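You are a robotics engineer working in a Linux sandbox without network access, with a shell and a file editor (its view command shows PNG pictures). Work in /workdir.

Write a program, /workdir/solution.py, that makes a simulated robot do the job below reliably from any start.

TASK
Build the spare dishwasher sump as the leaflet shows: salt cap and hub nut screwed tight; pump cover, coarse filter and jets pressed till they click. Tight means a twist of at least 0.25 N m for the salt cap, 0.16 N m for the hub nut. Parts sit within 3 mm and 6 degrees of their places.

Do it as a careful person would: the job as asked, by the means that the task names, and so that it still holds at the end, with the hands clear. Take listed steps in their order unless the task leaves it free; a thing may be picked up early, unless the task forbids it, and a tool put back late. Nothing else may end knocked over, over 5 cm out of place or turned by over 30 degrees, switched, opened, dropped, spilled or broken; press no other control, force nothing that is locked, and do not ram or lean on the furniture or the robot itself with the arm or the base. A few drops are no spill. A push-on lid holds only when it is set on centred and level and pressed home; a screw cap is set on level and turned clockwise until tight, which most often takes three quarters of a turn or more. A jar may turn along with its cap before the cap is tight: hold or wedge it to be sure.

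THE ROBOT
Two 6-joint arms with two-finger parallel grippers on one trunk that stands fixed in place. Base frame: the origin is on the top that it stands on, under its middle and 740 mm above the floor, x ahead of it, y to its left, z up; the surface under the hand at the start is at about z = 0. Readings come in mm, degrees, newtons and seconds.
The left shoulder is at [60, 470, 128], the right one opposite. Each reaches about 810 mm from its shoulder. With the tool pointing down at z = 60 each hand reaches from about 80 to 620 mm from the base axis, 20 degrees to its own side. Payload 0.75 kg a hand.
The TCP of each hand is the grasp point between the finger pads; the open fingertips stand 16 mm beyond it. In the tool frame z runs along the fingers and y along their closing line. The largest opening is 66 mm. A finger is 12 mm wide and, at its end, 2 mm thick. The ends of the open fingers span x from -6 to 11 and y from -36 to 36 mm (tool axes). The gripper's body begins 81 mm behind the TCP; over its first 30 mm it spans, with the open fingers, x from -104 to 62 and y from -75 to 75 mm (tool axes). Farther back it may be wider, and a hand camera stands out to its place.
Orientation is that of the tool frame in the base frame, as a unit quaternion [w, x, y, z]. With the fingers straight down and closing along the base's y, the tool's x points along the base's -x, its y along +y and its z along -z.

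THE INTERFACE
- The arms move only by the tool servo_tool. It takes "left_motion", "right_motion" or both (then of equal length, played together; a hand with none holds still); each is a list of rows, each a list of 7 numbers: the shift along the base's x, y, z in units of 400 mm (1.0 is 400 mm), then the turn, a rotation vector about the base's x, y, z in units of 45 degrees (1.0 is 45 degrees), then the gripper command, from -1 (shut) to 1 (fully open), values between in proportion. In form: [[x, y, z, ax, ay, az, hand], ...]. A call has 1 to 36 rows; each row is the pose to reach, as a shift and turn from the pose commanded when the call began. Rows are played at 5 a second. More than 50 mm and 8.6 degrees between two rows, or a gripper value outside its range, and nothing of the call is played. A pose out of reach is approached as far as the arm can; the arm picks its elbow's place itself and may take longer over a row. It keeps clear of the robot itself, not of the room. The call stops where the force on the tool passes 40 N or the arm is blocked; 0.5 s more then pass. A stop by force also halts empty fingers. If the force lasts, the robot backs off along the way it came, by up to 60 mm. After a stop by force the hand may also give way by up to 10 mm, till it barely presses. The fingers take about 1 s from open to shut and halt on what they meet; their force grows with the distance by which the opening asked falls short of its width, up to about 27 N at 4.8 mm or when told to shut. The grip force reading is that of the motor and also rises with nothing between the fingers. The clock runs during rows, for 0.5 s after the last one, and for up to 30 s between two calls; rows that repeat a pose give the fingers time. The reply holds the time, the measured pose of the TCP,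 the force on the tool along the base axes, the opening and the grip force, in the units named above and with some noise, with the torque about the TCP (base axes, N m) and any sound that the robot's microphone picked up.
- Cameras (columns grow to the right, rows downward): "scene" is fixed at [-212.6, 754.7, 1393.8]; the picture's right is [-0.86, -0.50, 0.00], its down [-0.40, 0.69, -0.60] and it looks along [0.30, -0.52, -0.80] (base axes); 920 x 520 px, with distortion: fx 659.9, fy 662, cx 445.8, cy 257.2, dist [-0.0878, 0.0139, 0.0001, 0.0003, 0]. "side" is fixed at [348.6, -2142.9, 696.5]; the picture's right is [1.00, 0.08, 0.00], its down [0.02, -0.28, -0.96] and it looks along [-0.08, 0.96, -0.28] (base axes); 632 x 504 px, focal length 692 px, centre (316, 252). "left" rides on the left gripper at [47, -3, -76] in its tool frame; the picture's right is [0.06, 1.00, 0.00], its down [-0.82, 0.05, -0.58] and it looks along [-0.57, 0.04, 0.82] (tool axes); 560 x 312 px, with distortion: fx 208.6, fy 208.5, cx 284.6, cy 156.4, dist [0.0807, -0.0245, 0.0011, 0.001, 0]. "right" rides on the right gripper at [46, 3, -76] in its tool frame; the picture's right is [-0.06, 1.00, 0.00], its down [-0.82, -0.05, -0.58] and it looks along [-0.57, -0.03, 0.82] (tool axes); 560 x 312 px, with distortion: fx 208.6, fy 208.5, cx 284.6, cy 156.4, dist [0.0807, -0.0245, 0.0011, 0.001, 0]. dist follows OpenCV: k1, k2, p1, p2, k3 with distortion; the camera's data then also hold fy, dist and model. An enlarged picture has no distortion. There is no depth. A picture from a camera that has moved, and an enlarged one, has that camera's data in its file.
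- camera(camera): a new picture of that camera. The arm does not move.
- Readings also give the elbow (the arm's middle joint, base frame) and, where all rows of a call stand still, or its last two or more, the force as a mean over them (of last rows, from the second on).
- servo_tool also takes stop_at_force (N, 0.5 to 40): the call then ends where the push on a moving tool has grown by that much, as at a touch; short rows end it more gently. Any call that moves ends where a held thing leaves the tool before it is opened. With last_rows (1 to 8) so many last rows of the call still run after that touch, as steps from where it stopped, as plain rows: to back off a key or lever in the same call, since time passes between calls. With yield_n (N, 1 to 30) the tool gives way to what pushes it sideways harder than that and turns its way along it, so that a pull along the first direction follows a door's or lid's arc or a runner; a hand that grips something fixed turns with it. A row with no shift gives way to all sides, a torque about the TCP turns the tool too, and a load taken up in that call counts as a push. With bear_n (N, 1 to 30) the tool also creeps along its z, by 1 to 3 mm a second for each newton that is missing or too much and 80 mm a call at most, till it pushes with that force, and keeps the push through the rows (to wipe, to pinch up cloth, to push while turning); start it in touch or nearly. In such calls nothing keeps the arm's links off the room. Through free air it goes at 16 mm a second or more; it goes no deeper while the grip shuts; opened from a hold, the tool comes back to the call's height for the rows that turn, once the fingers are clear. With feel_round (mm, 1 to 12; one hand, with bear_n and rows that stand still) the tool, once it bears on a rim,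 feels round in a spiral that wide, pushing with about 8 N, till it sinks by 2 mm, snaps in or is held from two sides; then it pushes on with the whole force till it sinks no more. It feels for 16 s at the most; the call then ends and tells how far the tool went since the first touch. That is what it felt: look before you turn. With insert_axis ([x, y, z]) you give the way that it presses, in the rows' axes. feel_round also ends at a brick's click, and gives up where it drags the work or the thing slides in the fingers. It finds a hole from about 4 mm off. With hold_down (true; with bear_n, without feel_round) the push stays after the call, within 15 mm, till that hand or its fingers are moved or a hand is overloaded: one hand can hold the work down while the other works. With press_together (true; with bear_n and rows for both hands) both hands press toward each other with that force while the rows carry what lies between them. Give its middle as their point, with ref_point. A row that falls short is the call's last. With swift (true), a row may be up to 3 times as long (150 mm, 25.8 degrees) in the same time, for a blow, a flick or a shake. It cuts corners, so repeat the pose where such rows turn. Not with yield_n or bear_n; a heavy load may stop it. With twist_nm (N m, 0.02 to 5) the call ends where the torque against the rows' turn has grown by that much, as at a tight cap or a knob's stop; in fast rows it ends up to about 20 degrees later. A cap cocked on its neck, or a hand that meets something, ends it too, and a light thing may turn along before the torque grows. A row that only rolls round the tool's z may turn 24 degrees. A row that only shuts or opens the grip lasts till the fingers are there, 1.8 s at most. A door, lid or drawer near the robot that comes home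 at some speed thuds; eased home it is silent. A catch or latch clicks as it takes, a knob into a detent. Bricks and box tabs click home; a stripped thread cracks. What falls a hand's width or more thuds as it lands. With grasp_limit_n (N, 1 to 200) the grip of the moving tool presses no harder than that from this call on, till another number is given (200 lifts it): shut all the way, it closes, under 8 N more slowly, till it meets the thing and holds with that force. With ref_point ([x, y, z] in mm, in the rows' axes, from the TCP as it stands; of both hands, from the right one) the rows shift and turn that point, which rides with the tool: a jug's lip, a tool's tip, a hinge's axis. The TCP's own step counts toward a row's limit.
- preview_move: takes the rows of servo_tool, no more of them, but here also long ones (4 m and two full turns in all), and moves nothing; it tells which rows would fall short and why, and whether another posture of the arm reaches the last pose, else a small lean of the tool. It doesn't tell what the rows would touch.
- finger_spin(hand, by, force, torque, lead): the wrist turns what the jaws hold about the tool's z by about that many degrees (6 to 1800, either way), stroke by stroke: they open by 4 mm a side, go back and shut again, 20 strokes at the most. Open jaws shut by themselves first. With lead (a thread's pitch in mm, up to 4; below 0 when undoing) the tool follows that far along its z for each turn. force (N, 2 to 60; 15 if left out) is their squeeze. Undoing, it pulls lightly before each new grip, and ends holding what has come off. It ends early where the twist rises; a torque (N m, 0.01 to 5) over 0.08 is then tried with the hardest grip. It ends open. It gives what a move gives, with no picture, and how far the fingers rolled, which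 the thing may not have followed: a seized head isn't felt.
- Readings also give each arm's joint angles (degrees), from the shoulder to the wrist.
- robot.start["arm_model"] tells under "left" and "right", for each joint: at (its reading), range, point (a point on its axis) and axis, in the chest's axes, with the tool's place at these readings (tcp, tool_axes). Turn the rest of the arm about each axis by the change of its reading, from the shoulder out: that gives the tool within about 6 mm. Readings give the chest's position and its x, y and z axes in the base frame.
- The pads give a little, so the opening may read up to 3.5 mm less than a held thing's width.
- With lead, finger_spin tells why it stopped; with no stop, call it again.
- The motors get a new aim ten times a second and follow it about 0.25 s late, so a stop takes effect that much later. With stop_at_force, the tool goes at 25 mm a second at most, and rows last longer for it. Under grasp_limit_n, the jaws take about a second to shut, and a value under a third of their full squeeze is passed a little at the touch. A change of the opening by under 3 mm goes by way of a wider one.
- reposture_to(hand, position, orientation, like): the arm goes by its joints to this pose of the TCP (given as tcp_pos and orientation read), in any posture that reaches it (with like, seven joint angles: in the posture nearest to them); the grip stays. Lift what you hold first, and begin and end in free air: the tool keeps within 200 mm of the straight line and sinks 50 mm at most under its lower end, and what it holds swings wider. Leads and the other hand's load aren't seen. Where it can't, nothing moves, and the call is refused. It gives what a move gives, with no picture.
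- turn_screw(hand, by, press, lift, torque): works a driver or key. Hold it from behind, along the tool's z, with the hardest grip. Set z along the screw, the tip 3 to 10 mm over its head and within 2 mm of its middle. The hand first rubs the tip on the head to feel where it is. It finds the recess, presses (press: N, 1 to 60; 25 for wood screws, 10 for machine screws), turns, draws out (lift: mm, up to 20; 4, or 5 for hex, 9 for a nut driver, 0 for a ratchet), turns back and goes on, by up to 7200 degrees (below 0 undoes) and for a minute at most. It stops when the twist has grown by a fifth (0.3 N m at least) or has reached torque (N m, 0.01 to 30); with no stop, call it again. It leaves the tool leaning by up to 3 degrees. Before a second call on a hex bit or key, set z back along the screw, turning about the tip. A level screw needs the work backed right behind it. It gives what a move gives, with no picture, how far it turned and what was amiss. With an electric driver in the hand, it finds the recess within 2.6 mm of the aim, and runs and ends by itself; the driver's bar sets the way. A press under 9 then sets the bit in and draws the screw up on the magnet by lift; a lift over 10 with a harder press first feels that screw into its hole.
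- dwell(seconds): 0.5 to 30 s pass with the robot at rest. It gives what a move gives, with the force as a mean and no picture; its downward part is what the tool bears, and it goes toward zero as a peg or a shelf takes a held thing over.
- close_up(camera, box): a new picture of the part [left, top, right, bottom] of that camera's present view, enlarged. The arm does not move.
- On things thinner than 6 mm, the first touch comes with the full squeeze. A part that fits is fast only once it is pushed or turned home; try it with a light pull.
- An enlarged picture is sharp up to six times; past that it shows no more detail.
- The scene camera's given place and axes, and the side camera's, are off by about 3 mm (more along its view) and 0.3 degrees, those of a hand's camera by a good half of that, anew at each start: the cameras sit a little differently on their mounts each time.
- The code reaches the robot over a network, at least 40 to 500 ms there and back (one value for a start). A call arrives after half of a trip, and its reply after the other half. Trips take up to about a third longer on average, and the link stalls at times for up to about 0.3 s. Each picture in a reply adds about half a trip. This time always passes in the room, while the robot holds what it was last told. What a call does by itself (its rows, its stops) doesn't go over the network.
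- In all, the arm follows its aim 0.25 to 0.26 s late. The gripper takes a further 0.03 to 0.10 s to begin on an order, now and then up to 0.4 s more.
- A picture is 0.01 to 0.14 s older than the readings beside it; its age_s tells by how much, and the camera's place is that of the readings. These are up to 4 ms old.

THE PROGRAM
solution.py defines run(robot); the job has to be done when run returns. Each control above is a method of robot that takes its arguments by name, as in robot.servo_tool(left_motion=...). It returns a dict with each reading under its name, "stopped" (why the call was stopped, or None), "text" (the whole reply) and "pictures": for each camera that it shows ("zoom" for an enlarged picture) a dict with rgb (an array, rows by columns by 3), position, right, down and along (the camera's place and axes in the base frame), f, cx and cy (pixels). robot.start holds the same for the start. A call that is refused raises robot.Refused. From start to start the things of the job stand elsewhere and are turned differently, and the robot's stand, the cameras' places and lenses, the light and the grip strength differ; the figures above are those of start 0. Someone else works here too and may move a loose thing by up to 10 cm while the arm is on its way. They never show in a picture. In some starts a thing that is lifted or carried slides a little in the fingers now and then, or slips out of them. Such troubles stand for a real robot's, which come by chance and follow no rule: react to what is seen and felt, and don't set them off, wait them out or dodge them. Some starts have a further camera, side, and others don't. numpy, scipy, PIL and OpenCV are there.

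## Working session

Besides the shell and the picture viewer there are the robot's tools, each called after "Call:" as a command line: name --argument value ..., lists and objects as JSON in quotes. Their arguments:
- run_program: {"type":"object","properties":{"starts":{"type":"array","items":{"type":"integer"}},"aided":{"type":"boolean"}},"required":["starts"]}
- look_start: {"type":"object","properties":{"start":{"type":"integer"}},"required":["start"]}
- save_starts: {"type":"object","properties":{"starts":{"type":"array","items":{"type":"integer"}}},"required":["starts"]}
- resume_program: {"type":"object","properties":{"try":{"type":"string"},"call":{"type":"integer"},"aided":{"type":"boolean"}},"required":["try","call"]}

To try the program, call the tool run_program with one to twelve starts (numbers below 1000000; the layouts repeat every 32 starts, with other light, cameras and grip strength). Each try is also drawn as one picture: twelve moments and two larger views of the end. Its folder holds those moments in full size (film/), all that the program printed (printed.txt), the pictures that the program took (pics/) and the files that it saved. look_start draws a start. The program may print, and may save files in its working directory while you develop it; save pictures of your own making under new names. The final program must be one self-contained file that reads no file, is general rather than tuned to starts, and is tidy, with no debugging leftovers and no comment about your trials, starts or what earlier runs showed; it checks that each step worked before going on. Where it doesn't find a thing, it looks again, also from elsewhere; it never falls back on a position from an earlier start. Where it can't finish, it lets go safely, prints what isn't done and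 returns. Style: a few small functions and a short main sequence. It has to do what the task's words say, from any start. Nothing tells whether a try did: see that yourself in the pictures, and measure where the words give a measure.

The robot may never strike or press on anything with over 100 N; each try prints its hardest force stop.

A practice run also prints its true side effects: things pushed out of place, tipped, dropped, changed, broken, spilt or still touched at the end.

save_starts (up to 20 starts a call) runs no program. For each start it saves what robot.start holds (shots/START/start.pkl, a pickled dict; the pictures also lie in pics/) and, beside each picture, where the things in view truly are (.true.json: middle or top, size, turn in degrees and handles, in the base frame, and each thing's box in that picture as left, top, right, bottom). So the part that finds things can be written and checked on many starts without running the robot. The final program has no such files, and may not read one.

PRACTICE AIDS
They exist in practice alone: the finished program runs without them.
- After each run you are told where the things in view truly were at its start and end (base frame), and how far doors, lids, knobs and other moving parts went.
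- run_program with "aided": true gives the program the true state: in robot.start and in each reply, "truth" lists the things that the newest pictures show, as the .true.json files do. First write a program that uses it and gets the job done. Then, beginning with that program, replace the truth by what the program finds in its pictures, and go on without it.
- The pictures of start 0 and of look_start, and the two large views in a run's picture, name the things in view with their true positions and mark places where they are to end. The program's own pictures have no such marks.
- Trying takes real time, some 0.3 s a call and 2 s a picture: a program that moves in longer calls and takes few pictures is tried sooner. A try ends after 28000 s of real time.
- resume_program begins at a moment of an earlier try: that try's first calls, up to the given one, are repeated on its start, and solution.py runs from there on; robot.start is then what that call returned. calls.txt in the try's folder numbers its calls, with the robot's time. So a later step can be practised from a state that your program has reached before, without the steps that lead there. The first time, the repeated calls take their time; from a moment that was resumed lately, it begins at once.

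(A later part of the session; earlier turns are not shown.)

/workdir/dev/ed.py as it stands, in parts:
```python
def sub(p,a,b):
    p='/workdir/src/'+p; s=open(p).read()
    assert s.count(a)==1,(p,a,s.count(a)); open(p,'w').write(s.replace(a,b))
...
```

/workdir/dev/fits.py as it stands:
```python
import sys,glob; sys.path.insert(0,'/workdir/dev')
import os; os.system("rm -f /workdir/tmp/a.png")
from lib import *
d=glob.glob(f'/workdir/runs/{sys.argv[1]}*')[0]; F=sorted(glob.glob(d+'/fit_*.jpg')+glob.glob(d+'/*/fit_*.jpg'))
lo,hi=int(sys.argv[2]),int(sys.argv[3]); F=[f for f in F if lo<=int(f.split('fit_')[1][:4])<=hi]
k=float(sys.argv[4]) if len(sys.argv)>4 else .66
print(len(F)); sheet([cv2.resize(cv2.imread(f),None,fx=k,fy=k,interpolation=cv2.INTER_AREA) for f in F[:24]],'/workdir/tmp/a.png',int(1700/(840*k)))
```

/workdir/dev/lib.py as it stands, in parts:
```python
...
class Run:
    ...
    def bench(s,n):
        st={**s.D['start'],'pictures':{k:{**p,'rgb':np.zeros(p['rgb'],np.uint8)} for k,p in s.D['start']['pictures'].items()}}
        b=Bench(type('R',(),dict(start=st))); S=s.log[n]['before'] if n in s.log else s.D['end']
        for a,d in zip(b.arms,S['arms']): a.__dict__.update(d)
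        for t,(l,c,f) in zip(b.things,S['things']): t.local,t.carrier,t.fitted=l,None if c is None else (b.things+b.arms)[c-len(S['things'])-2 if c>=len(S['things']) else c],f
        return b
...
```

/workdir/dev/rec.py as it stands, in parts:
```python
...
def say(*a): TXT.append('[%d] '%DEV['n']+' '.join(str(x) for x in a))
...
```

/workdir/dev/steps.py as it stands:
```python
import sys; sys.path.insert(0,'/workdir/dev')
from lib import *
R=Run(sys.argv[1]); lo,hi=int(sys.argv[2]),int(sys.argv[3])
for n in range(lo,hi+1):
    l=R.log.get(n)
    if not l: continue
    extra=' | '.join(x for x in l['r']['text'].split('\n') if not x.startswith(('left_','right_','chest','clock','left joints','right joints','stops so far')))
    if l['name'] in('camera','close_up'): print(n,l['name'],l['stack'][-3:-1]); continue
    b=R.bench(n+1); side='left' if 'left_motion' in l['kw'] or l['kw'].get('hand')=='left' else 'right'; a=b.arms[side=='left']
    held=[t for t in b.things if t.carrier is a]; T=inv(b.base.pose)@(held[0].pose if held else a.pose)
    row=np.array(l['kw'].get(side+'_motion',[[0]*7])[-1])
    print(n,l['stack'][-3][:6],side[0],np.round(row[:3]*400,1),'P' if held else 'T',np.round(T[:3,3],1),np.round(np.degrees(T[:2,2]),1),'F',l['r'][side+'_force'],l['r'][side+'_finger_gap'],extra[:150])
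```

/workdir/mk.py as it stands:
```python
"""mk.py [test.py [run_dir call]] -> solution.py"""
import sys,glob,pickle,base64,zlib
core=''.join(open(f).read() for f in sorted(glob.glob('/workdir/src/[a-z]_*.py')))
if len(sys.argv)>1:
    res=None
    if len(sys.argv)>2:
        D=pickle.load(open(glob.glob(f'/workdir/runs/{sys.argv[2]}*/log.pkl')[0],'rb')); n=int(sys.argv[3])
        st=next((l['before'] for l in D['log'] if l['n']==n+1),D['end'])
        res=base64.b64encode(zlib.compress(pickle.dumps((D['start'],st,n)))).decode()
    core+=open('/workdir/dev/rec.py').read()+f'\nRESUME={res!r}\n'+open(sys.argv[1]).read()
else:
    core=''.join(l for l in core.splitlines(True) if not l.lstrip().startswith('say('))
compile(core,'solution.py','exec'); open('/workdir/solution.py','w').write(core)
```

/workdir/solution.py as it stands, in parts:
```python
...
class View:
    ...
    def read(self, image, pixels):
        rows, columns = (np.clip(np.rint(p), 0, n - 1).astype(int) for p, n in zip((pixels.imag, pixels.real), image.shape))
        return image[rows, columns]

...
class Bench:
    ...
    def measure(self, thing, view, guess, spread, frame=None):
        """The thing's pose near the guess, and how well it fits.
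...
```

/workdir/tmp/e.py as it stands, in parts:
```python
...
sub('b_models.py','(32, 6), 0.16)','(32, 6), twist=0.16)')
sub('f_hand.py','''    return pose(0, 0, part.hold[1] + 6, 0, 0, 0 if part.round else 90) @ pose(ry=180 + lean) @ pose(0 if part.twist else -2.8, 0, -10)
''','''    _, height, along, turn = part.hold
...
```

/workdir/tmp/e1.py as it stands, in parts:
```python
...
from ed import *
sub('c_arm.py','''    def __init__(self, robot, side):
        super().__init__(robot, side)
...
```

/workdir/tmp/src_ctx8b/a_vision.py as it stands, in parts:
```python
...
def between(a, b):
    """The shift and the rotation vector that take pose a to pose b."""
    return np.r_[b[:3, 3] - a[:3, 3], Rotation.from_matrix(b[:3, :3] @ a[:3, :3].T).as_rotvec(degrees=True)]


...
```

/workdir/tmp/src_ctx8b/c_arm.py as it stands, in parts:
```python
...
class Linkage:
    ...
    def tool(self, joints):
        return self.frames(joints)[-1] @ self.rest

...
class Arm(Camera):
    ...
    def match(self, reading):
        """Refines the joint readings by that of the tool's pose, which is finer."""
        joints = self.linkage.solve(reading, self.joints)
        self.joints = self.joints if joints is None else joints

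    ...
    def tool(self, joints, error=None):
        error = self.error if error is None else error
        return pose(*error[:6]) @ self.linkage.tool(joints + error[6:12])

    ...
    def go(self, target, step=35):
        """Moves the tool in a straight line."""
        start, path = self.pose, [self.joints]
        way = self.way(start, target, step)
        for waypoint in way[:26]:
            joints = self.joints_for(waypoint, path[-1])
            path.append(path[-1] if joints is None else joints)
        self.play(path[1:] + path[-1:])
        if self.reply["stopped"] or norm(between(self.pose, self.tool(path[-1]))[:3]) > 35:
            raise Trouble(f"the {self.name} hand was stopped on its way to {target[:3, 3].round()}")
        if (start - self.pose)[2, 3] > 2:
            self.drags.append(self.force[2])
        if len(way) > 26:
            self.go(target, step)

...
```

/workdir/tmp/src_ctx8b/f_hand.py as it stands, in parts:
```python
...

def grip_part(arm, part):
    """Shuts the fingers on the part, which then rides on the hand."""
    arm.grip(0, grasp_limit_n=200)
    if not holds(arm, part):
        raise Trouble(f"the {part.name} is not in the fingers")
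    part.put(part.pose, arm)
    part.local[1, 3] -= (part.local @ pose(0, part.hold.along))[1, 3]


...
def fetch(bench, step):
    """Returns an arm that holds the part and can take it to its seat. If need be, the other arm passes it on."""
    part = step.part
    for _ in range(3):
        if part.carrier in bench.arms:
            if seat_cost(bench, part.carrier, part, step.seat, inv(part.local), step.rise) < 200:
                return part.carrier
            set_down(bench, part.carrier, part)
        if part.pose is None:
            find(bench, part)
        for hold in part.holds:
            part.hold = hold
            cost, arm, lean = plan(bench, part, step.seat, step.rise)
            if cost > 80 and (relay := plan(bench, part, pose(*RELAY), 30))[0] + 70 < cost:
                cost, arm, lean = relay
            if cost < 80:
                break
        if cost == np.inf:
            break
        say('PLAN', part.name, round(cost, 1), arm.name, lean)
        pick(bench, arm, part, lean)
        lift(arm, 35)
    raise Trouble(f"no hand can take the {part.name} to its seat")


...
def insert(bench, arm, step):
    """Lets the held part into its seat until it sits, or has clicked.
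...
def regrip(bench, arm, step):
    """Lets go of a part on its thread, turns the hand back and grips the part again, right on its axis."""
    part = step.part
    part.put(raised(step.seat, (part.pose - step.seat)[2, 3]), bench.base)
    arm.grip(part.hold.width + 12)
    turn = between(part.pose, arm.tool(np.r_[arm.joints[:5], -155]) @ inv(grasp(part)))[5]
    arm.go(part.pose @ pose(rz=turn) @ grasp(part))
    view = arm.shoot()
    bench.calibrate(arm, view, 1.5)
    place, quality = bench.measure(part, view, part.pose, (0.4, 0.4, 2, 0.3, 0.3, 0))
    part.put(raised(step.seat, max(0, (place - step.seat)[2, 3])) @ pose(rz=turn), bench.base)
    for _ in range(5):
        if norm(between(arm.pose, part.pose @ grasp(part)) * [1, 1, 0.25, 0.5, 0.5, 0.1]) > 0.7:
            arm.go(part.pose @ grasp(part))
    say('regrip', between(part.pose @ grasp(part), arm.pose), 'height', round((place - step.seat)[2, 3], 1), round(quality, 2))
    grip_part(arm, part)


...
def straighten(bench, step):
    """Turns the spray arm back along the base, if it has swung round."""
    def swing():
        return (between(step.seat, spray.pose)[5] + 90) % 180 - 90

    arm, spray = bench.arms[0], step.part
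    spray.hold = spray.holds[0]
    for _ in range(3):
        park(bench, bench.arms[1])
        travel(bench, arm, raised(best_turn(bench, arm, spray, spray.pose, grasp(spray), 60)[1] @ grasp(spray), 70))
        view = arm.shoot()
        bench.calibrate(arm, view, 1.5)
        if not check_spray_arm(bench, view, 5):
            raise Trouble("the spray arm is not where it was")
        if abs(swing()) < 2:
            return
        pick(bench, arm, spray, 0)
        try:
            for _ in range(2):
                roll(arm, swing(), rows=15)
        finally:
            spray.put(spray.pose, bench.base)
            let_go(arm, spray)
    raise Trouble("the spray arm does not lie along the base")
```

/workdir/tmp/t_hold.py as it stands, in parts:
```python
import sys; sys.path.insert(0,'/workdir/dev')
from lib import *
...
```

View /workdir/runs/032_start2003/film.png

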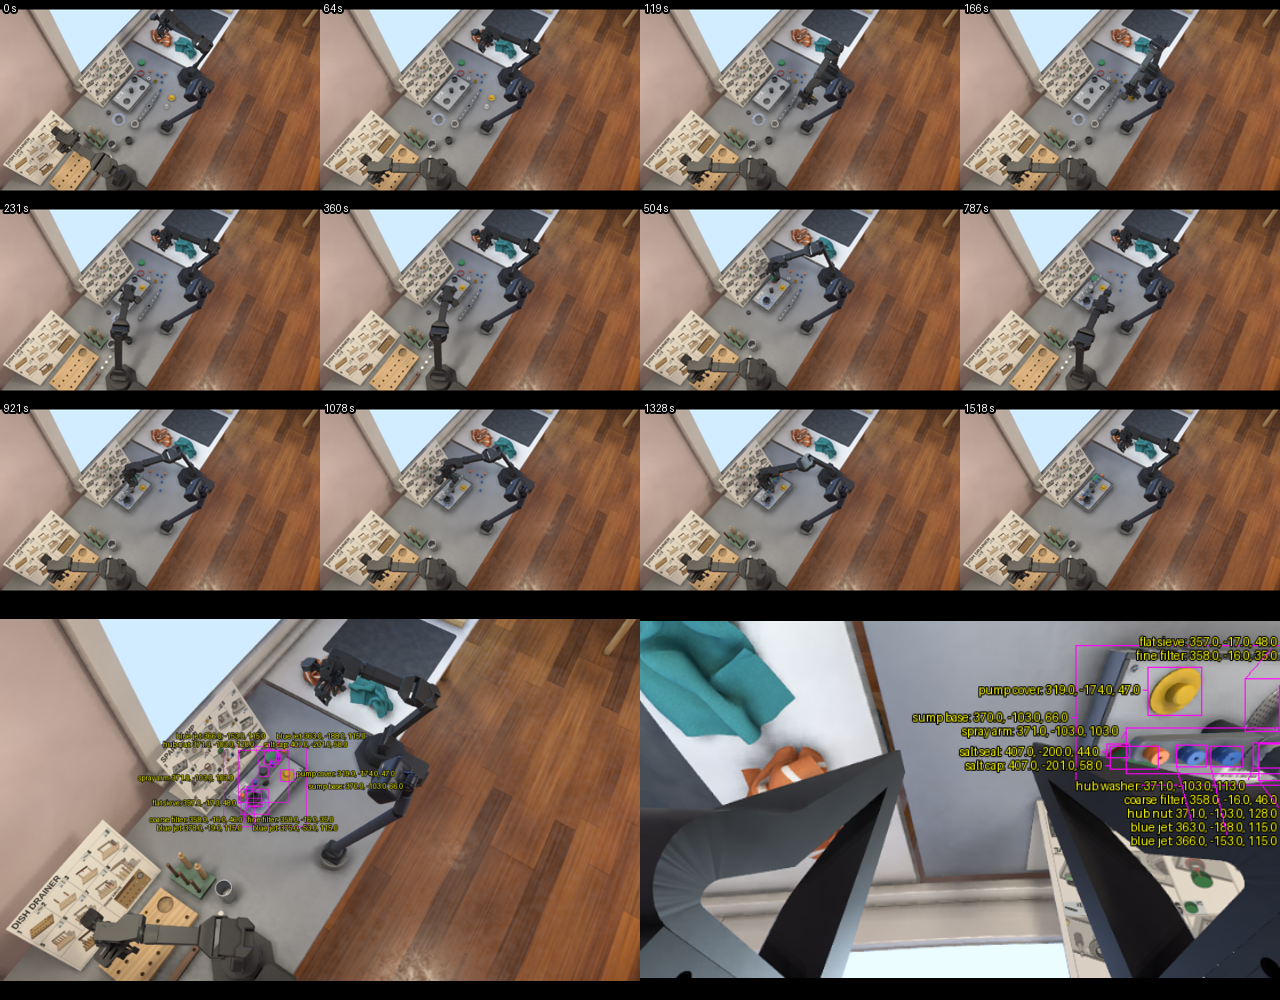

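```bash
cd /workdir && awk -F'[][]' '$2>=150 && $2<=320' runs/032_start2006/say.txt | cut -c1-150; python3 dev/steps.py 032_start2006 190 221 | cut -c1-120; rm -f tmp/a.png; python3 dev/fits.py 032_start2006 186 210 0.6
```

```text
[161] seated fine filter [ 1.29 -0.12 -0.39] 4.9 
[165] check fine filter [-0.43  0.56 -1.06  0.88 -0.16  0.  ] 0.82  base [383.17 -81.71  -2.57]
[165] PLAN flat sieve 14.8 left 0
[169] look43 flat sieve [-0.46  1.51 -0.2   0.    0.    0.  ] 0.56
[172] look36 flat sieve [ 0.5   0.68 -0.39  0.    0.    0.  ] 0.45
[182] look33 flat sieve [ 0.12 -0.76 -0.16  0.    0.    0.  ] 0.47
[189] hold flat sieve 57.9 [ 1.47  0.09  0.47 -0.14 -0.09 -0.  ] 0.55 0
[201] REAIM flat sieve [ 1.01 -1.41 16.84] 11.510000000000002
[207] hold flat sieve 57.9 [-0.56 -0.54 -0.85  0.72 -0.54  0.  ] 0.59 0
[220] REAIM flat sieve [ 0.75 -0.52 17.21] 11.235000000000001
[226] hold flat sieve 57.8 [-0.42 -0.2  -0.52  0.71 -1.74  0.02] 0.65 0
[235] REAIM flat sieve [ 0.69 -1.31 18.32] 7.834999999999999
[240] hold flat sieve 57.8 [-0.09  0.03 -0.39  0.24 -0.38  0.02] 0.57 0
[249] RIM flat sieve [-0.06 -0.13 18.35] 6.205000000000001
[250] felt [ 4.19 -3.46 18.82] 12.004999999999999
[250] seated flat sieve [ 4.19 -3.46 18.82] 12.0 
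[250] TROUBLE the flat sieve did not go home
[255] hold flat sieve 57.8 [-0.39  0.1   0.05 -0.23 -1.79 -0.02] 0.54 0
[264] REAIM flat sieve [ 1.1  -0.67 18.41] 5.465
[269] hold flat sieve 57.8 [-0.11 -0.02 -0.07 -0.18 -0.66 -0.02] 0.53 0
[280] REAIM flat sieve [ 0.58 -0.51 18.25] 8.835
[287] hold flat sieve 57.6 [-0.31  0.29  0.12  0.44 -0.11  0.06] 0.57 0
[298] REAIM flat sieve [ 1.23 -1.16 18.06] 7.135
[303] hold flat sieve 57.3 [-0.55  0.08 -0.4  -0.19 -2.76 -0.04] 0.57 0
[313] RIM flat sieve [ 1.4  -1.87 17.88] 6.09
[314] STOPPED stopped in row 2 (left hand): it sank and bears again, or is held from two sides; the commanded pose is now the measured one
[314] felt [ 2.97 -0.96 -0.76] 0.9899999999999998
[314] seated flat sieve [ 2.97 -0.96 -0.76] 1.0 
[318] check flat sieve [ 1.01 -0.62 -0.47 -2.17  0.06 -0.  ] 0.46  base [382.92 -80.93  -2.57]
[318] PLAN coarse filter 8.5 left 12
190 lower l [-0.1  0.2 -7.1] P [-18.6  87.4  62.6] [ 0.3 -0.4] F [11.7, -17.7, 1.5] 57.8 
191 lower l [-1.6 -2.2 -2.5] P [-18.9  86.5  58.2] [-0.  -0.4] F [-0.1, 0.5, -5.7] 57.8 
192 lower l [-1.2 -1.3 -2.5] P [-19.7  84.   59.2] [-0.2  0.2] F [12.1, -20.2, 3.5] 57.8 
193 lower l [-0.2  0.9 -2.5] P [-19.9  84.3  59.2] [-0.2  0.2] F [12.2, -18.7, 4.2] 57.8 
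194 lower l [ 0.   0.6 -2.5] P [-20.5  85.   59.1] [-0.2  0.2] F [-3.3, 7.0, -3.7] 57.8 
195 lower l [ 0.5 -0.1 -2.5] P [-20.5  84.8  59.1] [-0.2  0.2] F [2.3, -4.0, 1.1] 57.8 
196 lower l [ 0.5  0.1 -2.5] P [-20.1  84.8  60.3] [-0.2  0.2] F [-10.3, 15.9, -1.9] 57.8 
197 lower l [ 0.1  0.1 -2.5] P [-20.5  84.6  58.9] [-0.1  0.2] F [-5.7, 8.8, 0.7] 57.8 
198 lower l [ 0.5  0.3 -2.5] P [-20.4  84.6  58.7] [-0.1  0.1] F [-3.9, 6.2, 3.9] 57.8 
199 lower l [ 0.4  0.4 -2.5] P [-19.6  84.   58.7] [-0.1  0.1] F [-9.4, 15.7, 2.3] 57.8 
200 lower l [-0.4  1.  -2.5] P [-19.   83.5  56.8] [-0.2  0.3] F [7.7, -12.3, 11.8] 57.9 
201 lower l [ 0. -0. -3.] P [-18.9  83.6  56.8] [-0.4  0.4] F [6.5, -10.9, 14.0] 57.9 
202 lift l [-0.2  0.1 45. ] P [-19.9  85.2  90.8] [ 0.2 -0.4] F [-10.4, 17.7, -4.8] 57.9 
203 travel l [-6.1  9.4 30. ] P [-25.   92.9 103.3] [ 1.  -1.5] F [9.0, -13.7, -1.9] 57.9 
204 travel l [-1.5  2.4 17.5] P [-27.1  93.5 123.6] [-0.1  0. ] F [14.3, -23.1, 4.1] 57.9 
205 travel l [  6.9  -8.9 -41.6] P [-20.4  85.1 101.1] [-1.   1.4] F [0.8, -0.7, 3.3] 57.9 
206 camera ['look_at_seat', 'shoot']
207 close_up ['look_at_seat', 'shoot']
208 lower l [  3.8   2.1 -12. ] P [-17.5  89.1  89.6] [0. 0.] F [1.7, -1.4, 3.7] 57.9 
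209 lower l [-2.7 -4.1 -9.7] P [-17.9  86.5  79.2] [ 0.1 -0. ] F [2.0, -2.5, 4.1] 57.9 
210 lower l [-2.2 -1.4 -6.2] P [-21.5  86.3  67.6] [ 0.4 -0.4] F [5.6, -8.2, 3.4] 57.9 
211 lower l [ 1.3 -1.2 -2.5] P [-19.8  84.   63.9] [0.  0.1] F [6.6, -9.5, 3.1] 57.9 
212 lower l [-0.1  1.  -2.5] P [-21.   85.6  58.2] [ 0.2 -0.3] F [12.0, -17.4, 4.3] 57.9 
213 lower l [ 0.9 -0.5 -2.5] P [-19.9  84.2  58.4] [-0.1  0.1] F [7.9, -12.6, 4.5] 57.9 
214 lower l [ 0.   0.8 -2.5] P [-19.8  84.1  58.3] [-0.2  0.3] F [9.7, -15.1, 7.0] 57.9 
215 lower l [-0.1  0.8 -2.5] P [-19.7  84.2  58.3] [-0.4  0.4] F [1.8, -3.0, 3.1] 57.9 
216 lower l [-0.1  0.7 -2.5] P [-19.8  84.3  58.3] [-0.3  0.4] F [4.9, -7.7, 6.5] 57.9 
217 lower l [-0.1  0.6 -2.5] P [-20.4  85.2  58.3] [-0.2  0.2] F [0.6, -1.0, 4.5] 57.9 
218 lower l [ 0.5 -0.3 -2.5] P [-20.3  85.4  58.2] [-0.  -0.1] F [-7.9, 13.2, 3.1] 57.9 
219 lower l [ 0.3 -0.4 -2.5] P [-20.  85.  58.] [-0.  -0.2] F [-8.8, 13.4, 5.8] 57.9 
220 lower l [ 0.   0.1 -2.5] P [-19.2  84.5  57.2] [-0.1  0.4] F [5.6, -9.5, 14.8] 57.8 
221 lift l [-0.2  0.1 45. ] P [-20.5  86.6  91.1] [ 0.6 -0.5] F [-11.4, 17.8, -4.4] 57.8 
8
```

View /workdir/tmp/a.png

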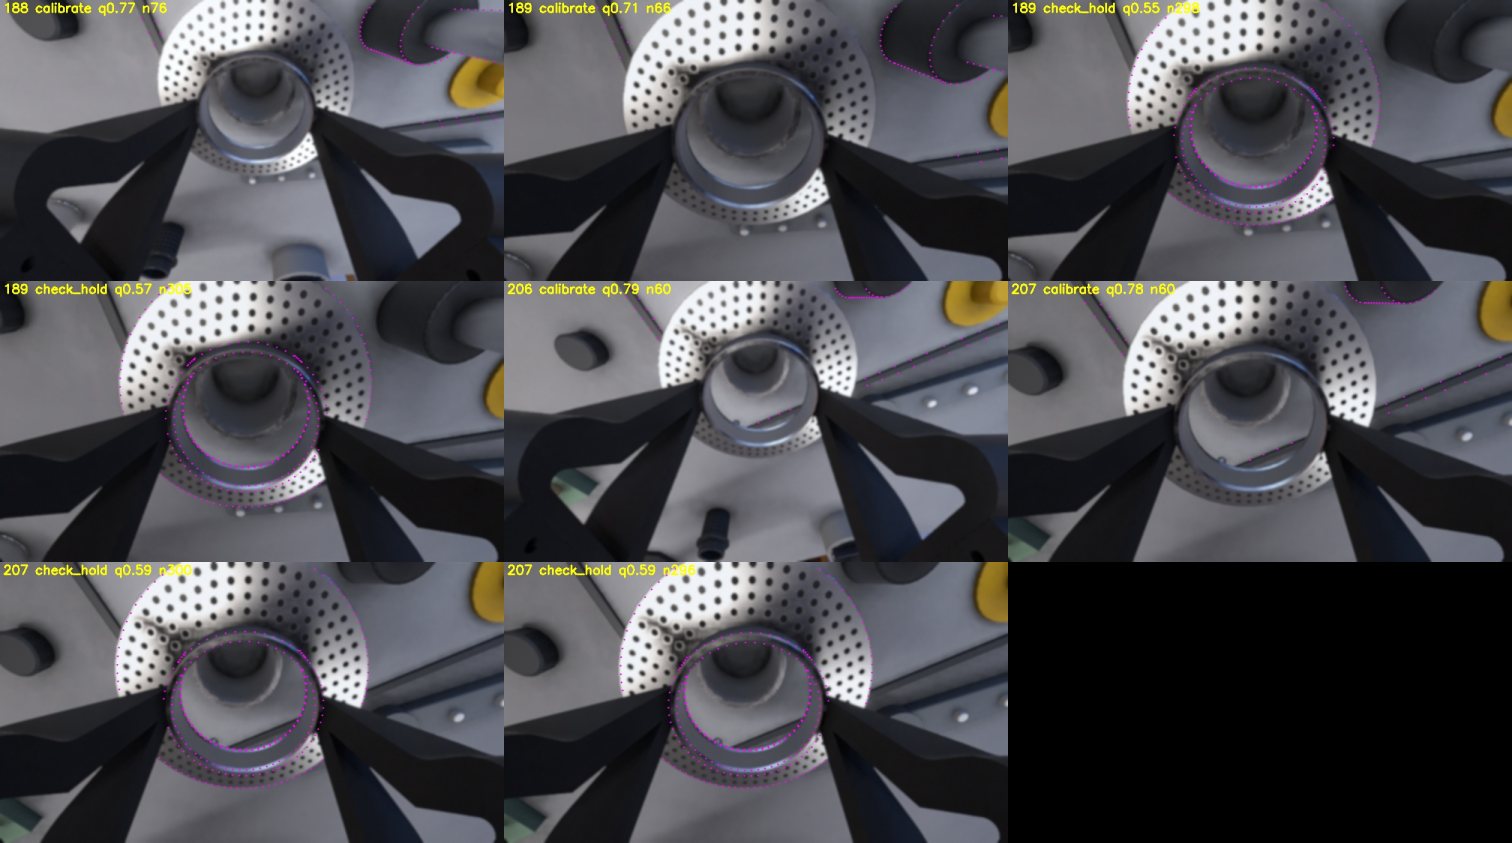

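```bash
cd /workdir && awk -F'[][]' '$2>=895 && $2<=960' runs/032_start2003/say.txt | cut -c1-170; python3 dev/steps.py 032_start2003 908 922 | cut -c1-220; awk -F'[][]' '$2>=360 && $2<=400' runs/032_start2007/say.txt | cut -c1-150; awk -F'[][]' '$2>=215 && $2<=235 || $2>=565 && $2<=605' runs/032_start2011/say.txt | cut -c1-150; python3 dev/steps.py 032_start2011 576 590 | cut -c1-160; rm -f tmp/a.png; python3 dev/fits.py 032_start2007 368 369 0.6
```

```text
[897] look33 orange jet [ 0.17  0.02 -0.51  0.    0.    0.  ] 0.84
[903] spray [ 0.15 -0.14 89.8   0.15 -0.15  6.95] 0.77
[904] spray [ 0.18 -0.49 89.54  0.07 -0.14  6.9 ] 0.83
[904] hold orange jet 15.2 [-0.56 -0.09  0.55 -0.14 -0.31 -0.04] 0.76 0
[914] seated orange jet [-0.42  0.46 -5.71] 1.6 snap
[916] STOPPED stopped in row 3 (right hand): the held thing left the tool; the commanded pose is now the measured one
[916] TROUBLE the right hand was stopped on its way to [371.   8. 171.]
[917] PLAN orange jet 16.6 left 12
[924] look43 orange jet [-2.17  0.58  1.2  -0.   -0.    0.  ] 0.92
[927] look36 orange jet [ 0.06  0.1  -0.16 -0.   -0.   -0.  ] 0.91
[940] look33 orange jet [ 0.13  0.38  0.04  0.   -0.   -0.  ] 0.9
[946] spray [ 0.01  0.47 89.61  0.05 -0.14 10.87] 0.7
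[947] spray [-0.02  0.63 89.74  0.14 -0.13 10.87] 0.79
[947] hold orange jet 14.3 [ 0.6   0.29  1.69 -0.    0.05  0.02] 0.72 0
908 lower r [-2.1 -1.5 -5.5] P [-15.3 119.1 124.1] [ 0.2 -0.2] F [0.9, 0.8, 2.9] 15.1 
909 lower r [ 0.9 -0.5 -3.3] P [-14.  118.2 119.9] [-0.1  0.2] F [6.1, 7.9, 4.3] 15.1 
910 lower r [-0.3  0.3 -2.5] P [-13.7 118.7 117.5] [0.  0.1] F [4.6, 5.8, 4.7] 15.1 
911 lower r [-0.6 -0.2 -2.5] P [-14.1 118.4 109. ] [-0.   0.2] F [9.5, 12.9, 4.8] 15.1 
912 lower r [-0. -0. -3.] P [-14.5 118.3 105.5] [0.  0.3] F [8.1, 10.4, 3.0] 15.1 
913 lower r [-0. -0. -3.] P [-15.  118.6 101.4] [0.  0.3] F [11.6, 17.1, 4.3] 15.1 
914 lower r [-0. -0. -3.] T [-14.2 115.7 121.4] [-1.5 12.3] F [12.0, 16.9, 6.1] 15.1 heard: snap
915 let_go r [0. 0. 0.] T [-15.1 115.5 121.2] [-1.6 12.1] F [-10.2, -11.9, 0.5] 25.5 
916 lift r [ 0.2  0.2 50. ] T [-16.1 114.7 129.5] [-1.9 12. ] F [5.4, 7.8, 2.1] 24.5 stopped in row 3 (right hand): the held thing left the tool; the commanded pose is now the measured one
917 lift r [ 0.2  0.2 45. ] T [-17.  114.1 174. ] [-2. 12.] F [-13.2, -17.5, -7.5] 24.5 
918 travel r [-31.3 -47.3  96. ] T [-41.2  69.3 258.7] [-2.6 10.7] F [-0.8, 0.0, -5.3] 24.5 
919 travel r [ -57.2 -382.8   11.8] T [ -61.5 -325.2  287.5] [-0.   1.9] F [7.5, 1.8, 4.6] 24.5 
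920 pick l [0. 0. 0.] T [-126.1  715.5  254.7] [-0.7 -0.5] F [1.3, 0.9, 0.7] 65.9 
921 travel l [  55.2 -583.6   -3.1] T [-22.6 142.6 252.8] [ -2.3 -10.9] F [-10.5, 13.8, -8.5] 65.9 
922 travel l [  7.3 -19.5 -72. ] T [-16.7 121.8 170.7] [ -2.4 -11.1] F [9.8, -14.6, 4.6] 65.9 
[360] STOPPED stopped in row 23 (right hand): the torque grew by the amount asked; the commanded pose is now the measured one
[360] roll 154.0 144.1 -0.188 [-1.5, -0.9, -0.2] [ 375.05 -183.95   69.28] 55.4 
[361] roll 1 144.1 -0.051 [-2.2, -1.1, 0.1] [ 375.05 -183.95   69.28] 54.9 
[362] roll 1 144.1 0.079 [-1.0, -1.3, 0.0] [ 375.05 -183.95   69.28] 54.9 
[363] roll 1 144.1 0.195 [-0.9, -2.3, -0.5] [ 375.05 -183.95   69.28] 54.9 
[364] roll 1 144.2 0.429 [-0.6, -1.4, 0.5] [ 375.05 -183.95   69.28] 54.9 
[365] roll 1 144.7 0.467 [0.3, -1.5, 0.6] [ 375.06 -183.95   69.29] 54.9 
[369] check salt cap [ 0.53  1.47  3.8  -1.21  0.71 -0.  ] 0.64  base [333.73 -85.72  -1.82]
[369] TROUBLE the salt cap does not sit right
[375] look43 salt cap [ 0.46 -0.07 -4.87  0.    0.    0.  ] 0.76
[378] look36 salt cap [-0.12 -0.25  0.2   0.    0.    0.  ] 0.67
[389] look33 salt cap [-0.09  0.04  0.12  0.    0.    0.  ] 0.67
[391] STOPPED stopped in row 3 (right hand): the torque grew by the amount asked; the commanded pose is now the measured one
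[391] roll 158.0 5.5 -0.135 [-3.5, -2.3, 0.0] [ 375.44 -182.23   68.77] 54.9 
[392] roll 1 5.3 -0.028 [1.9, 1.0, 2.5] [ 375.43 -182.23   68.76] 53.9 
[393] roll 1 5.4 0.12 [-4.9, -4.3, -0.5] [ 375.43 -182.23   68.76] 53.9 
[394] roll 1 5.4 0.241 [-4.7, -3.6, 0.7] [ 375.43 -182.23   68.76] 53.9 
[395] roll 1 5.5 0.328 [-4.1, -2.7, 0.8] [ 375.44 -182.23   68.77] 53.9 
[396] roll 1 5.6 0.466 [-3.9, -2.5, -0.5] [ 375.44 -182.23   68.77] 53.9 
[400] check salt cap [ 0.58 -0.14 -1.31  0.21 -0.56 -0.  ] 0.7  base [335.19 -85.42  -2.13]
[400] PLAN thrust ring 2.3 right 0
[216] seated flat sieve [-0.02 -1.92 -0.07] 6.6 
[220] check flat sieve [ 0.12 -0.32 -0.85 -0.85 -0.28 -0.  ] 0.72  base [339.23 -82.01   5.56]
[220] PLAN coarse filter 5.2 right 0
[223] TROUBLE the right hand has no free way to [105.  87. 126.]
[223] PLAN coarse filter 5.8 left 0
[228] look43 coarse filter [-1.22  0.94  0.62  0.    0.    0.  ] 0.61
[231] look36 coarse filter [-0.04  0.16  0.5   0.    0.    0.  ] 0.59
[567] down hub nut [195.   0.] [ 1.57 -2.42 -0.54 -0.57 -0.28  0.12] [0, 0, 0, 0, 0, 0, 0, 0, 0, 0, 0, 0, 0, 0, 0, 0]
[570] PLAN hub nut 1.5 right 0
[576] look43 hub nut [ 1.99  1.93 -1.35  0.    0.    0.  ] 0.7
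[579] look36 hub nut [ 0.32 -0.28 -1.03  0.    0.    0.  ] 0.62
[588] look33 hub nut [ 0.08 -0.12 -0.63  0.    0.    0.  ] 0.61
[588] TROUBLE the fingers did not get round the hub nut
[589] PLAN hub nut 14.0 right 0
[594] look43 hub nut [-0.29  0.2  -0.95  0.    0.   -0.  ] 0.75
[597] look36 hub nut [-0.02 -0.23 -0.64  0.    0.    0.  ] 0.73
576 close_up ['sight', 'shoot']
577 pick r [0. 0. 0.] T [-138.2   89.2   79.1] [0.4 0.4] F [-0.1, 2.0, 3.7] 45.7 
578 pick r [  5.5   4.9 -27.8] T [-131.6   93.1   50.3] [-0.1  0.2] F [0.0, -0.5, 3.2] 45.7 
579 close_up ['sight', 'shoot']
580 lower r [-0.9  0.2 -4.9] T [-131.2   93.9   47.3] [-0.1  0.2] F [0.8, 2.2, 3.3] 45.7 
581 lower r [-0.9 -0.9 -4. ] T [-131.5   92.9   42.8] [0.1 0.1] F [0.7, 1.5, 4.0] 45.7 
582 lower r [-0.7  0.1 -2.5] T [-131.8   92.    40.8] [0.  0.1] F [1.3, 1.7, 3.2] 45.7 
583 lower r [-0.5  1.2 -2.5] T [-133.7   90.7   35. ] [-0.4 -0.9] F [-3.3, -11.1, 0.3] 45.7 
584 lower r [ 1.5  2.6 -2.5] T [-132.5   93.3   31.5] [ 0.1 -0.5] F [-2.8, -11.0, 1.4] 45.7 
585 lower r [ 0.  0. -3.] T [-132.4   94.5   28.6] [ 0.1 -0.2] F [-3.1, -8.0, 2.0] 45.7 
586 lower r [ 0.  0. -3.] T [-131.5   96.5   27.5] [0.2 0.2] F [-0.1, -3.1, 1.4] 45.7 
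587 lower r [ 0.  0. -3.] T [-131.4   97.7   25.3] [0.4 0.4] F [0.2, 1.0, 3.4] 45.7 
588 close_up ['sight', 'shoot']
589 lift r [-0.3 -0.3 45. ] T [-133.3   92.7   51.2] [-0.6 -1.7] F [-0.8, 0.7, -7.2] 45.7 
590 pick r [0. 0. 0.] T [-132.4   94.6   54.2] [-0.3 -1.1] F [2.4, 11.1, -2.7] 65.7 
2
```

View /workdir/tmp/a.png

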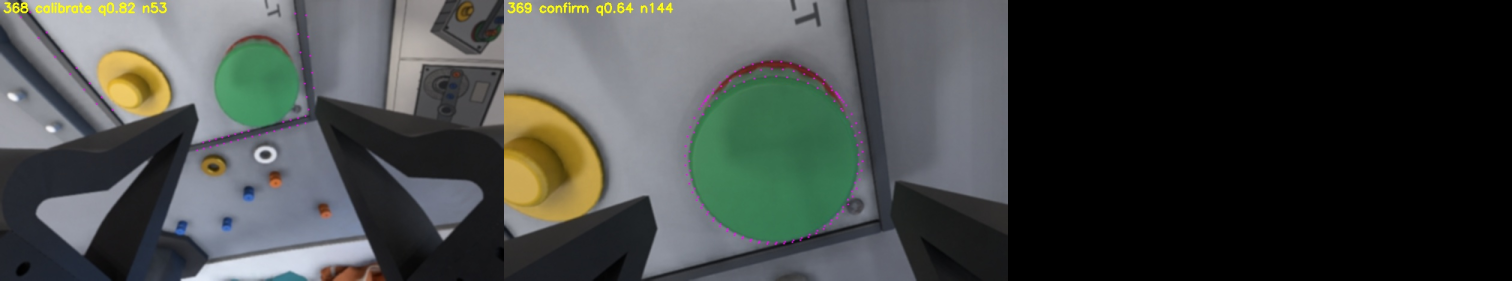

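```bash
cd /workdir && python3 - <<'EOF'
import sys; sys.path.insert(0,'/workdir/dev')
from ed import *
sub('c_arm.py','''        if self.reply["stopped"] or norm(between(self.pose, self.tool(path[-1]))[:3]) > 35:
            raise''','''        if self.opening and "left the tool" in str(self.reply["stopped"]):
            return self.go(target, step)
        if self.reply["stopped"] or norm(between(self.pose, self.tool(path[-1]))[:3]) > 35:
            raise''')
sub('f_hand.py','''    for _ in range(3):
        if part.hold.width > 45''','''    for _ in range(2):
        if part.hold.width > 45''')
EOF
grep -l "left the tool" runs/0*/say.txt | while read f; do echo "== $f"; grep -B2 -A3 "left the tool" $f | cut -c1-150 | head -8; done; grep -H "slipped" runs/0*/say.txt | cut -c1-120
```

```text
== runs/018_start72/say.txt
[190] PLAN flat sieve 13.3 left 0
[195] look flat sieve [-0.34 -0.16 -0.89  0.    0.    0.  ] 0.57 1.0
[208] STOPPED stopped in row 4 (left hand): the held thing left the tool; the commanded pose is now the measured one
[208] TROUBLE the left hand was stopped on its way to [365. 167. 132.]
[213] PLAN flat sieve 13.3 left 0
[217] look flat sieve [-0.31 -0.17 -1.18  0.    0.    0.  ] 0.57 1.0
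== runs/019_start81/say.txt
[408] PLAN thrust ring 2.6 right 0
[412] look thrust ring [ 1.44 -0.23 -0.99  0.    0.    0.  ] 0.8 1.0
[424] STOPPED stopped in row 1 (right hand): the held thing left the tool; the commanded pose is now the measured one
[424] TROUBLE the right hand was stopped on its way to [ 318. -309.  186.]
[429] PLAN thrust ring 2.7 right 0
[433] look thrust ring [ 1.35 -0.39  0.03  0.    0.    0.  ] 0.77 1.0
== runs/020_start92/say.txt
[456] look36 spray arm [-0.06  0.49 -1.3   0.    0.   -0.22] 0.67 1.0
[469] look33 spray arm [ 0.11 -0.29 -0.9   0.    0.    0.05] 0.65 1.0
[472] STOPPED stopped in row 6 (right hand): the held thing left the tool; the commanded pose is now the measured one
[472] TROUBLE the right hand was stopped on its way to [ 162. -136.  188.]
[533] TROUBLE the spray arm was not found
[589] TROUBLE the spray arm was not found
== runs/023_start130/say.txt
[436] look36 spray arm [ 0.14 -0.5  -0.95  0.    0.    0.32] 0.63
[449] look33 spray arm [-0.1   0.37 -1.12  0.    0.   -0.12] 0.6
[452] STOPPED stopped in row 6 (right hand): the held thing left the tool; the commanded pose is now the measured one
[452] TROUBLE the right hand was stopped on its way to [161. -78. 188.]
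[457] PLAN spray arm 159.8 right 12
[461] look43 spray arm [-0.68 -0.75 -0.89  0.    0.   -0.16] 0.64
== runs/032_start2003/say.txt
[904] hold orange jet 15.2 [-0.56 -0.09  0.55 -0.14 -0.31 -0.04] 0.76 0
[914] seated orange jet [-0.42  0.46 -5.71] 1.6 snap
[916] STOPPED stopped in row 3 (right hand): the held thing left the tool; the commanded pose is now the measured one
[916] TROUBLE the right hand was stopped on its way to [371.   8. 171.]
[917] PLAN orange jet 16.6 left 12
[924] look43 orange jet [-2.17  0.58  1.2  -0.   -0.    0.  ] 0.92
```

```bash
cd /workdir && python3 - <<'EOF'
import re,glob,numpy as np
for d in sorted(glob.glob('runs/03[02]_*')):
    free=[];fin=[];out=[];stop=False
    for l in open(d+'/say.txt'):
        m=re.match(r'\[\d+\] roll ([\d.]+) ([-\d.]+) ([-\d.]+)',l)
        if m and float(m[1])>30 and not stop: free.append(float(m[3]))
        elif m and float(m[1])<3: fin.append(float(m[3]))
        stop='STOPPED' in l
        m=re.match(r'\[\d+\] check (salt cap|hub nut)',l)
        if m and free: out.append('%s free med %.2f [%.2f..%.2f] end %.2f'%(m[1],np.median(free),min(free),max(free),max(fin))); free=[];fin=[]
    print(d[-4:],' | '.join(out))
EOF
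grep -E "roll" runs/032_start2000/say.txt | sed -n 13,40p | cut -c1-120; cat tests/over.py
```

```text
1000 salt cap free med 0.04 [0.01..0.11] end 0.45 | hub nut free med 0.04 [0.00..0.08] end 0.32
1001 salt cap free med 0.04 [0.01..0.09] end 0.49 | hub nut free med 0.04 [0.01..0.09] end 0.35
1002 
1003 salt cap free med 0.06 [-0.01..0.12] end 0.43 | hub nut free med 0.06 [-0.01..0.08] end 0.31
1004 salt cap free med 0.09 [0.06..0.12] end 0.51 | hub nut free med 0.04 [0.01..0.07] end 0.32
1005 salt cap free med 0.11 [0.08..0.14] end 0.48 | hub nut free med 0.05 [0.02..0.17] end 0.36
1006 salt cap free med 0.06 [0.01..0.10] end 0.47 | hub nut free med 0.05 [0.01..0.09] end 0.32
1007 salt cap free med 0.07 [0.02..0.26] end 0.44 | hub nut free med 0.04 [0.01..0.07] end 0.30
1008 salt cap free med 0.08 [-0.00..0.12] end 0.46 | hub nut free med 0.05 [0.01..0.08] end 0.35
1034 salt cap free med 0.07 [0.05..0.10] end 0.54 | hub nut free med 0.04 [0.02..0.16] end 0.31
1045 salt cap free med 0.06 [0.03..0.12] end 0.61 | hub nut free med 0.05 [0.00..0.11] end 0.32
t134 salt cap free med 0.08 [0.05..0.13] end 0.46 | hub nut free med 0.05 [0.02..0.13] end 0.31
2000 salt cap free med 0.05 [-0.01..0.11] end 0.55 | hub nut free med 0.04 [0.02..0.08] end 0.34
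2001 salt cap free med 0.06 [0.03..0.15] end 0.47 | hub nut free med 0.05 [-0.00..0.09] end 0.31
2002 salt cap free med 0.07 [0.00..0.15] end 0.46 | hub nut free med 0.05 [0.01..0.11] end 0.31
2003 salt cap free med 0.05 [-0.01..0.10] end 0.52 | hub nut free med 0.05 [-0.02..0.08] end 0.30
2004 salt cap free med 0.11 [-0.03..0.13] end 0.48 | hub nut free med 0.05 [0.02..0.07] end 0.31
2005 salt cap free med 0.01 [-0.03..0.08] end 0.48 | hub nut free med 0.05 [0.03..0.08] end 0.32
2006 salt cap free med 0.06 [0.03..0.11] end 0.44 | hub nut free med 0.05 [0.02..0.20] end 0.31
2007 salt cap free med 0.07 [0.00..0.10] end 0.47 | hub nut free med 0.04 [0.01..0.07] end 0.47
2008 salt cap free med 0.04 [0.02..0.07] end 0.45 | hub nut free med 0.05 [-0.00..0.08] end 0.35
2009 salt cap free med 0.04 [-0.00..0.10] end 0.47 | hub nut free med 0.04 [0.01..0.08] end 0.31
2010 salt cap free med 0.08 [0.01..0.09] end 0.52 | hub nut free med 0.04 [0.01..0.10] end 0.31
2011 salt cap free med 0.08 [0.05..0.12] end 0.44 | hub nut free med 0.05 [-0.01..0.08] end 0.31
[609] roll 156.6 157.7 0.041 [1.5, 2.3, 10.9] [351.99 -94.69 147.77] 31.2 
[617] roll 160 4.0 0.063 [-5.4, -6.9, -6.2] [352.04 -94.88 147.83] 31.3 
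[618] roll 154.0 158.2 0.054 [-5.9, -9.5, -0.2] [350.46 -97.69 146.93] 31.3 
[629] roll 160 4.7 0.08 [-4.5, -5.4, -1.5] [350.78 -96.73 147.52] 31.1 
[630] roll 153.3 158.3 0.048 [0.5, 1.1, 4.6] [349.88 -97.63 146.42] 31.1 
[641] roll 160 4.7 0.041 [-0.8, -1.4, 0.0] [349.27 -98.32 144.96] 31.3 
[642] roll 153.3 158.1 0.027 [-2.6, -4.2, 1.3] [349.28 -99.22 144.36] 31.3 
[653] roll 160 5.3 0.019 [-0.3, -1.3, -0.6] [349.87 -97.42 145.46] 31.3 
[654] roll 152.7 158.0 0.017 [-1.5, -3.1, 7.4] [348.78 -99.43 144.75] 31.2 
[662] roll 160 5.0 0.024 [-9.1, -11.2, -3.1] [348.19 -99.97 144.47] 31.1 
[663] roll 153.0 157.9 0.048 [-0.8, -2.0, 1.4] [349.37 -98.16 144.38] 31.1 
[674] roll 160 5.2 0.055 [1.6, 2.1, -0.1] [349.17 -98.89 142.25] 31.2 
[675] roll 152.8 157.6 0.025 [-1.3, -4.1, 4.3] [348.77 -99.4  141.53] 31.1 
[685] roll 160 -38.0 -0.102 [5.1, 7.0, 3.9] [348.02 -99.09 143.64] 31.4 
[686] roll 1 -38.0 0.096 [3.6, 4.0, 2.6] [347.92 -99.09 143.64] 30.6 
[687] roll 1 -38.0 0.206 [0.3, -0.7, 1.2] [347.92 -99.09 143.64] 30.6 
[688] roll 1 -37.3 0.246 [0.5, -0.5, 0.8] [347.92 -99.09 143.64] 30.6 
[689] roll 1 -36.3 0.246 [-0.9, -0.2, -0.1] [347.92 -99.19 143.64] 30.6 
[690] roll 1 -35.3 0.276 [4.7, 5.2, 2.9] [347.92 -99.19 143.64] 30.6 
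[691] roll 1 -34.5 0.276 [2.0, 2.2, 1.3] [347.92 -99.19 143.64] 30.6 
[692] roll 1 -33.4 0.337 [2.2, 2.3, 0.2] [347.92 -99.19 143.64] 30.6 
_screw=screw
def screw(bench,arm,step):
    _screw(bench,arm,step)
    if int(abs(bench.robot.start['right_tcp_pos'][0]*10))%3==0:
        say('OVER')
        for _ in range(6):
            roll(arm,1)
            if 'crack' in arm.heard: break
def test(b): build(b)
```

```bash
cd /workdir && python3 - <<'EOF'
import sys; sys.path.insert(0,'/workdir/dev')
from ed import *
sub('f_hand.py','''    place, quality = bench.measure(part, view, part.pose, (0.4, 0.4, 2, 0.3, 0.3, 0))
''','''    place, _ = bench.measure(part, view, part.pose, (0.4, 0.4, 2, 0.3, 0.3, 0))
''')
sub('f_hand.py',", 1), round(quality, 2))\n    grip_part(arm, part)",", 1))\n    grip_part(arm, part)")
EOF
python3 mk.py && wc solution.py && awk 'length>130{print FILENAME": "FNR": "length}' solution.py; grep -nE "say|DEV|pickle|open\(|print\(" solution.py; python3 - <<'EOF'
import ast,collections
src=open('/workdir/solution.py').read(); t=ast.parse(src)
names=collections.Counter(n.id for n in ast.walk(t) if isinstance(n,ast.Name) and isinstance(n.ctx,ast.Load))+collections.Counter(n.attr for n in ast.walk(t) if isinstance(n,ast.Attribute) and isinstance(n.ctx,ast.Load))
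for n in ast.walk(t):
    if isinstance(n,(ast.FunctionDef,ast.ClassDef)):
        if not names[n.name] and not n.name.startswith('__'): print('unused def',n.name)
    if isinstance(n,ast.FunctionDef):
        st={x.id for x in ast.walk(n) if isinstance(x,ast.Name) and isinstance(x.ctx,ast.Store)}|{a.arg for a in n.args.args}
        ld={x.id for x in ast.walk(n) if isinstance(x,ast.Name) and isinstance(x.ctx,ast.Load)}
        if st-ld-{'_','self'}: print('unused in',n.name,st-ld)
        if n.end_lineno-n.lineno>24: print('long',n.name,n.end_lineno-n.lineno+1)
    if isinstance(n,ast.Attribute) and isinstance(n.ctx,ast.Store) and not names[n.attr]: print('unused attr',n.attr)
print(sum(isinstance(n,ast.FunctionDef) for n in ast.walk(t)),'functions')
print([n.name for n in ast.walk(t) if isinstance(n,ast.FunctionDef) and not ast.get_docstring(n)])
EOF
```

```text
 1233  7735 59954 solution.py
solution.py: 311: 137
solution.py: 595: 133
solution.py: 596: 131
solution.py: 669: 135
solution.py: 696: 133
solution.py: 1232: 133
1209:            print(f"Trying again: {trouble}.")
1232:        print(f"Stopped: {trouble}. Not fitted: {', '.join(step.part.name for step in steps if not step.part.fitted) or 'nothing'}.")
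long fit 34
unused in let_go {'_', 'part'}
unused def run
long search 36
119 functions
['raised', 'circle', 'border', 'rectangle', 'prism', 'overlap', 'best_places', 'lift', 'holds', 'run', '__init__', '__init__', 'shows', 'read', '__init__', 'eye', '__init__', 'pose', 'put', '__init__', 'frames', 'tool', 'jacobian', '__init__', 'note', 'tool', 'pose', 'shape', 'eye', 'shoot', 'grip', '__init__', 'named', 'others', 'room', 'found', 'drawback', 'entered', 'home', 'swing', '__init__', 'seat', 'score', 'base_at']
```

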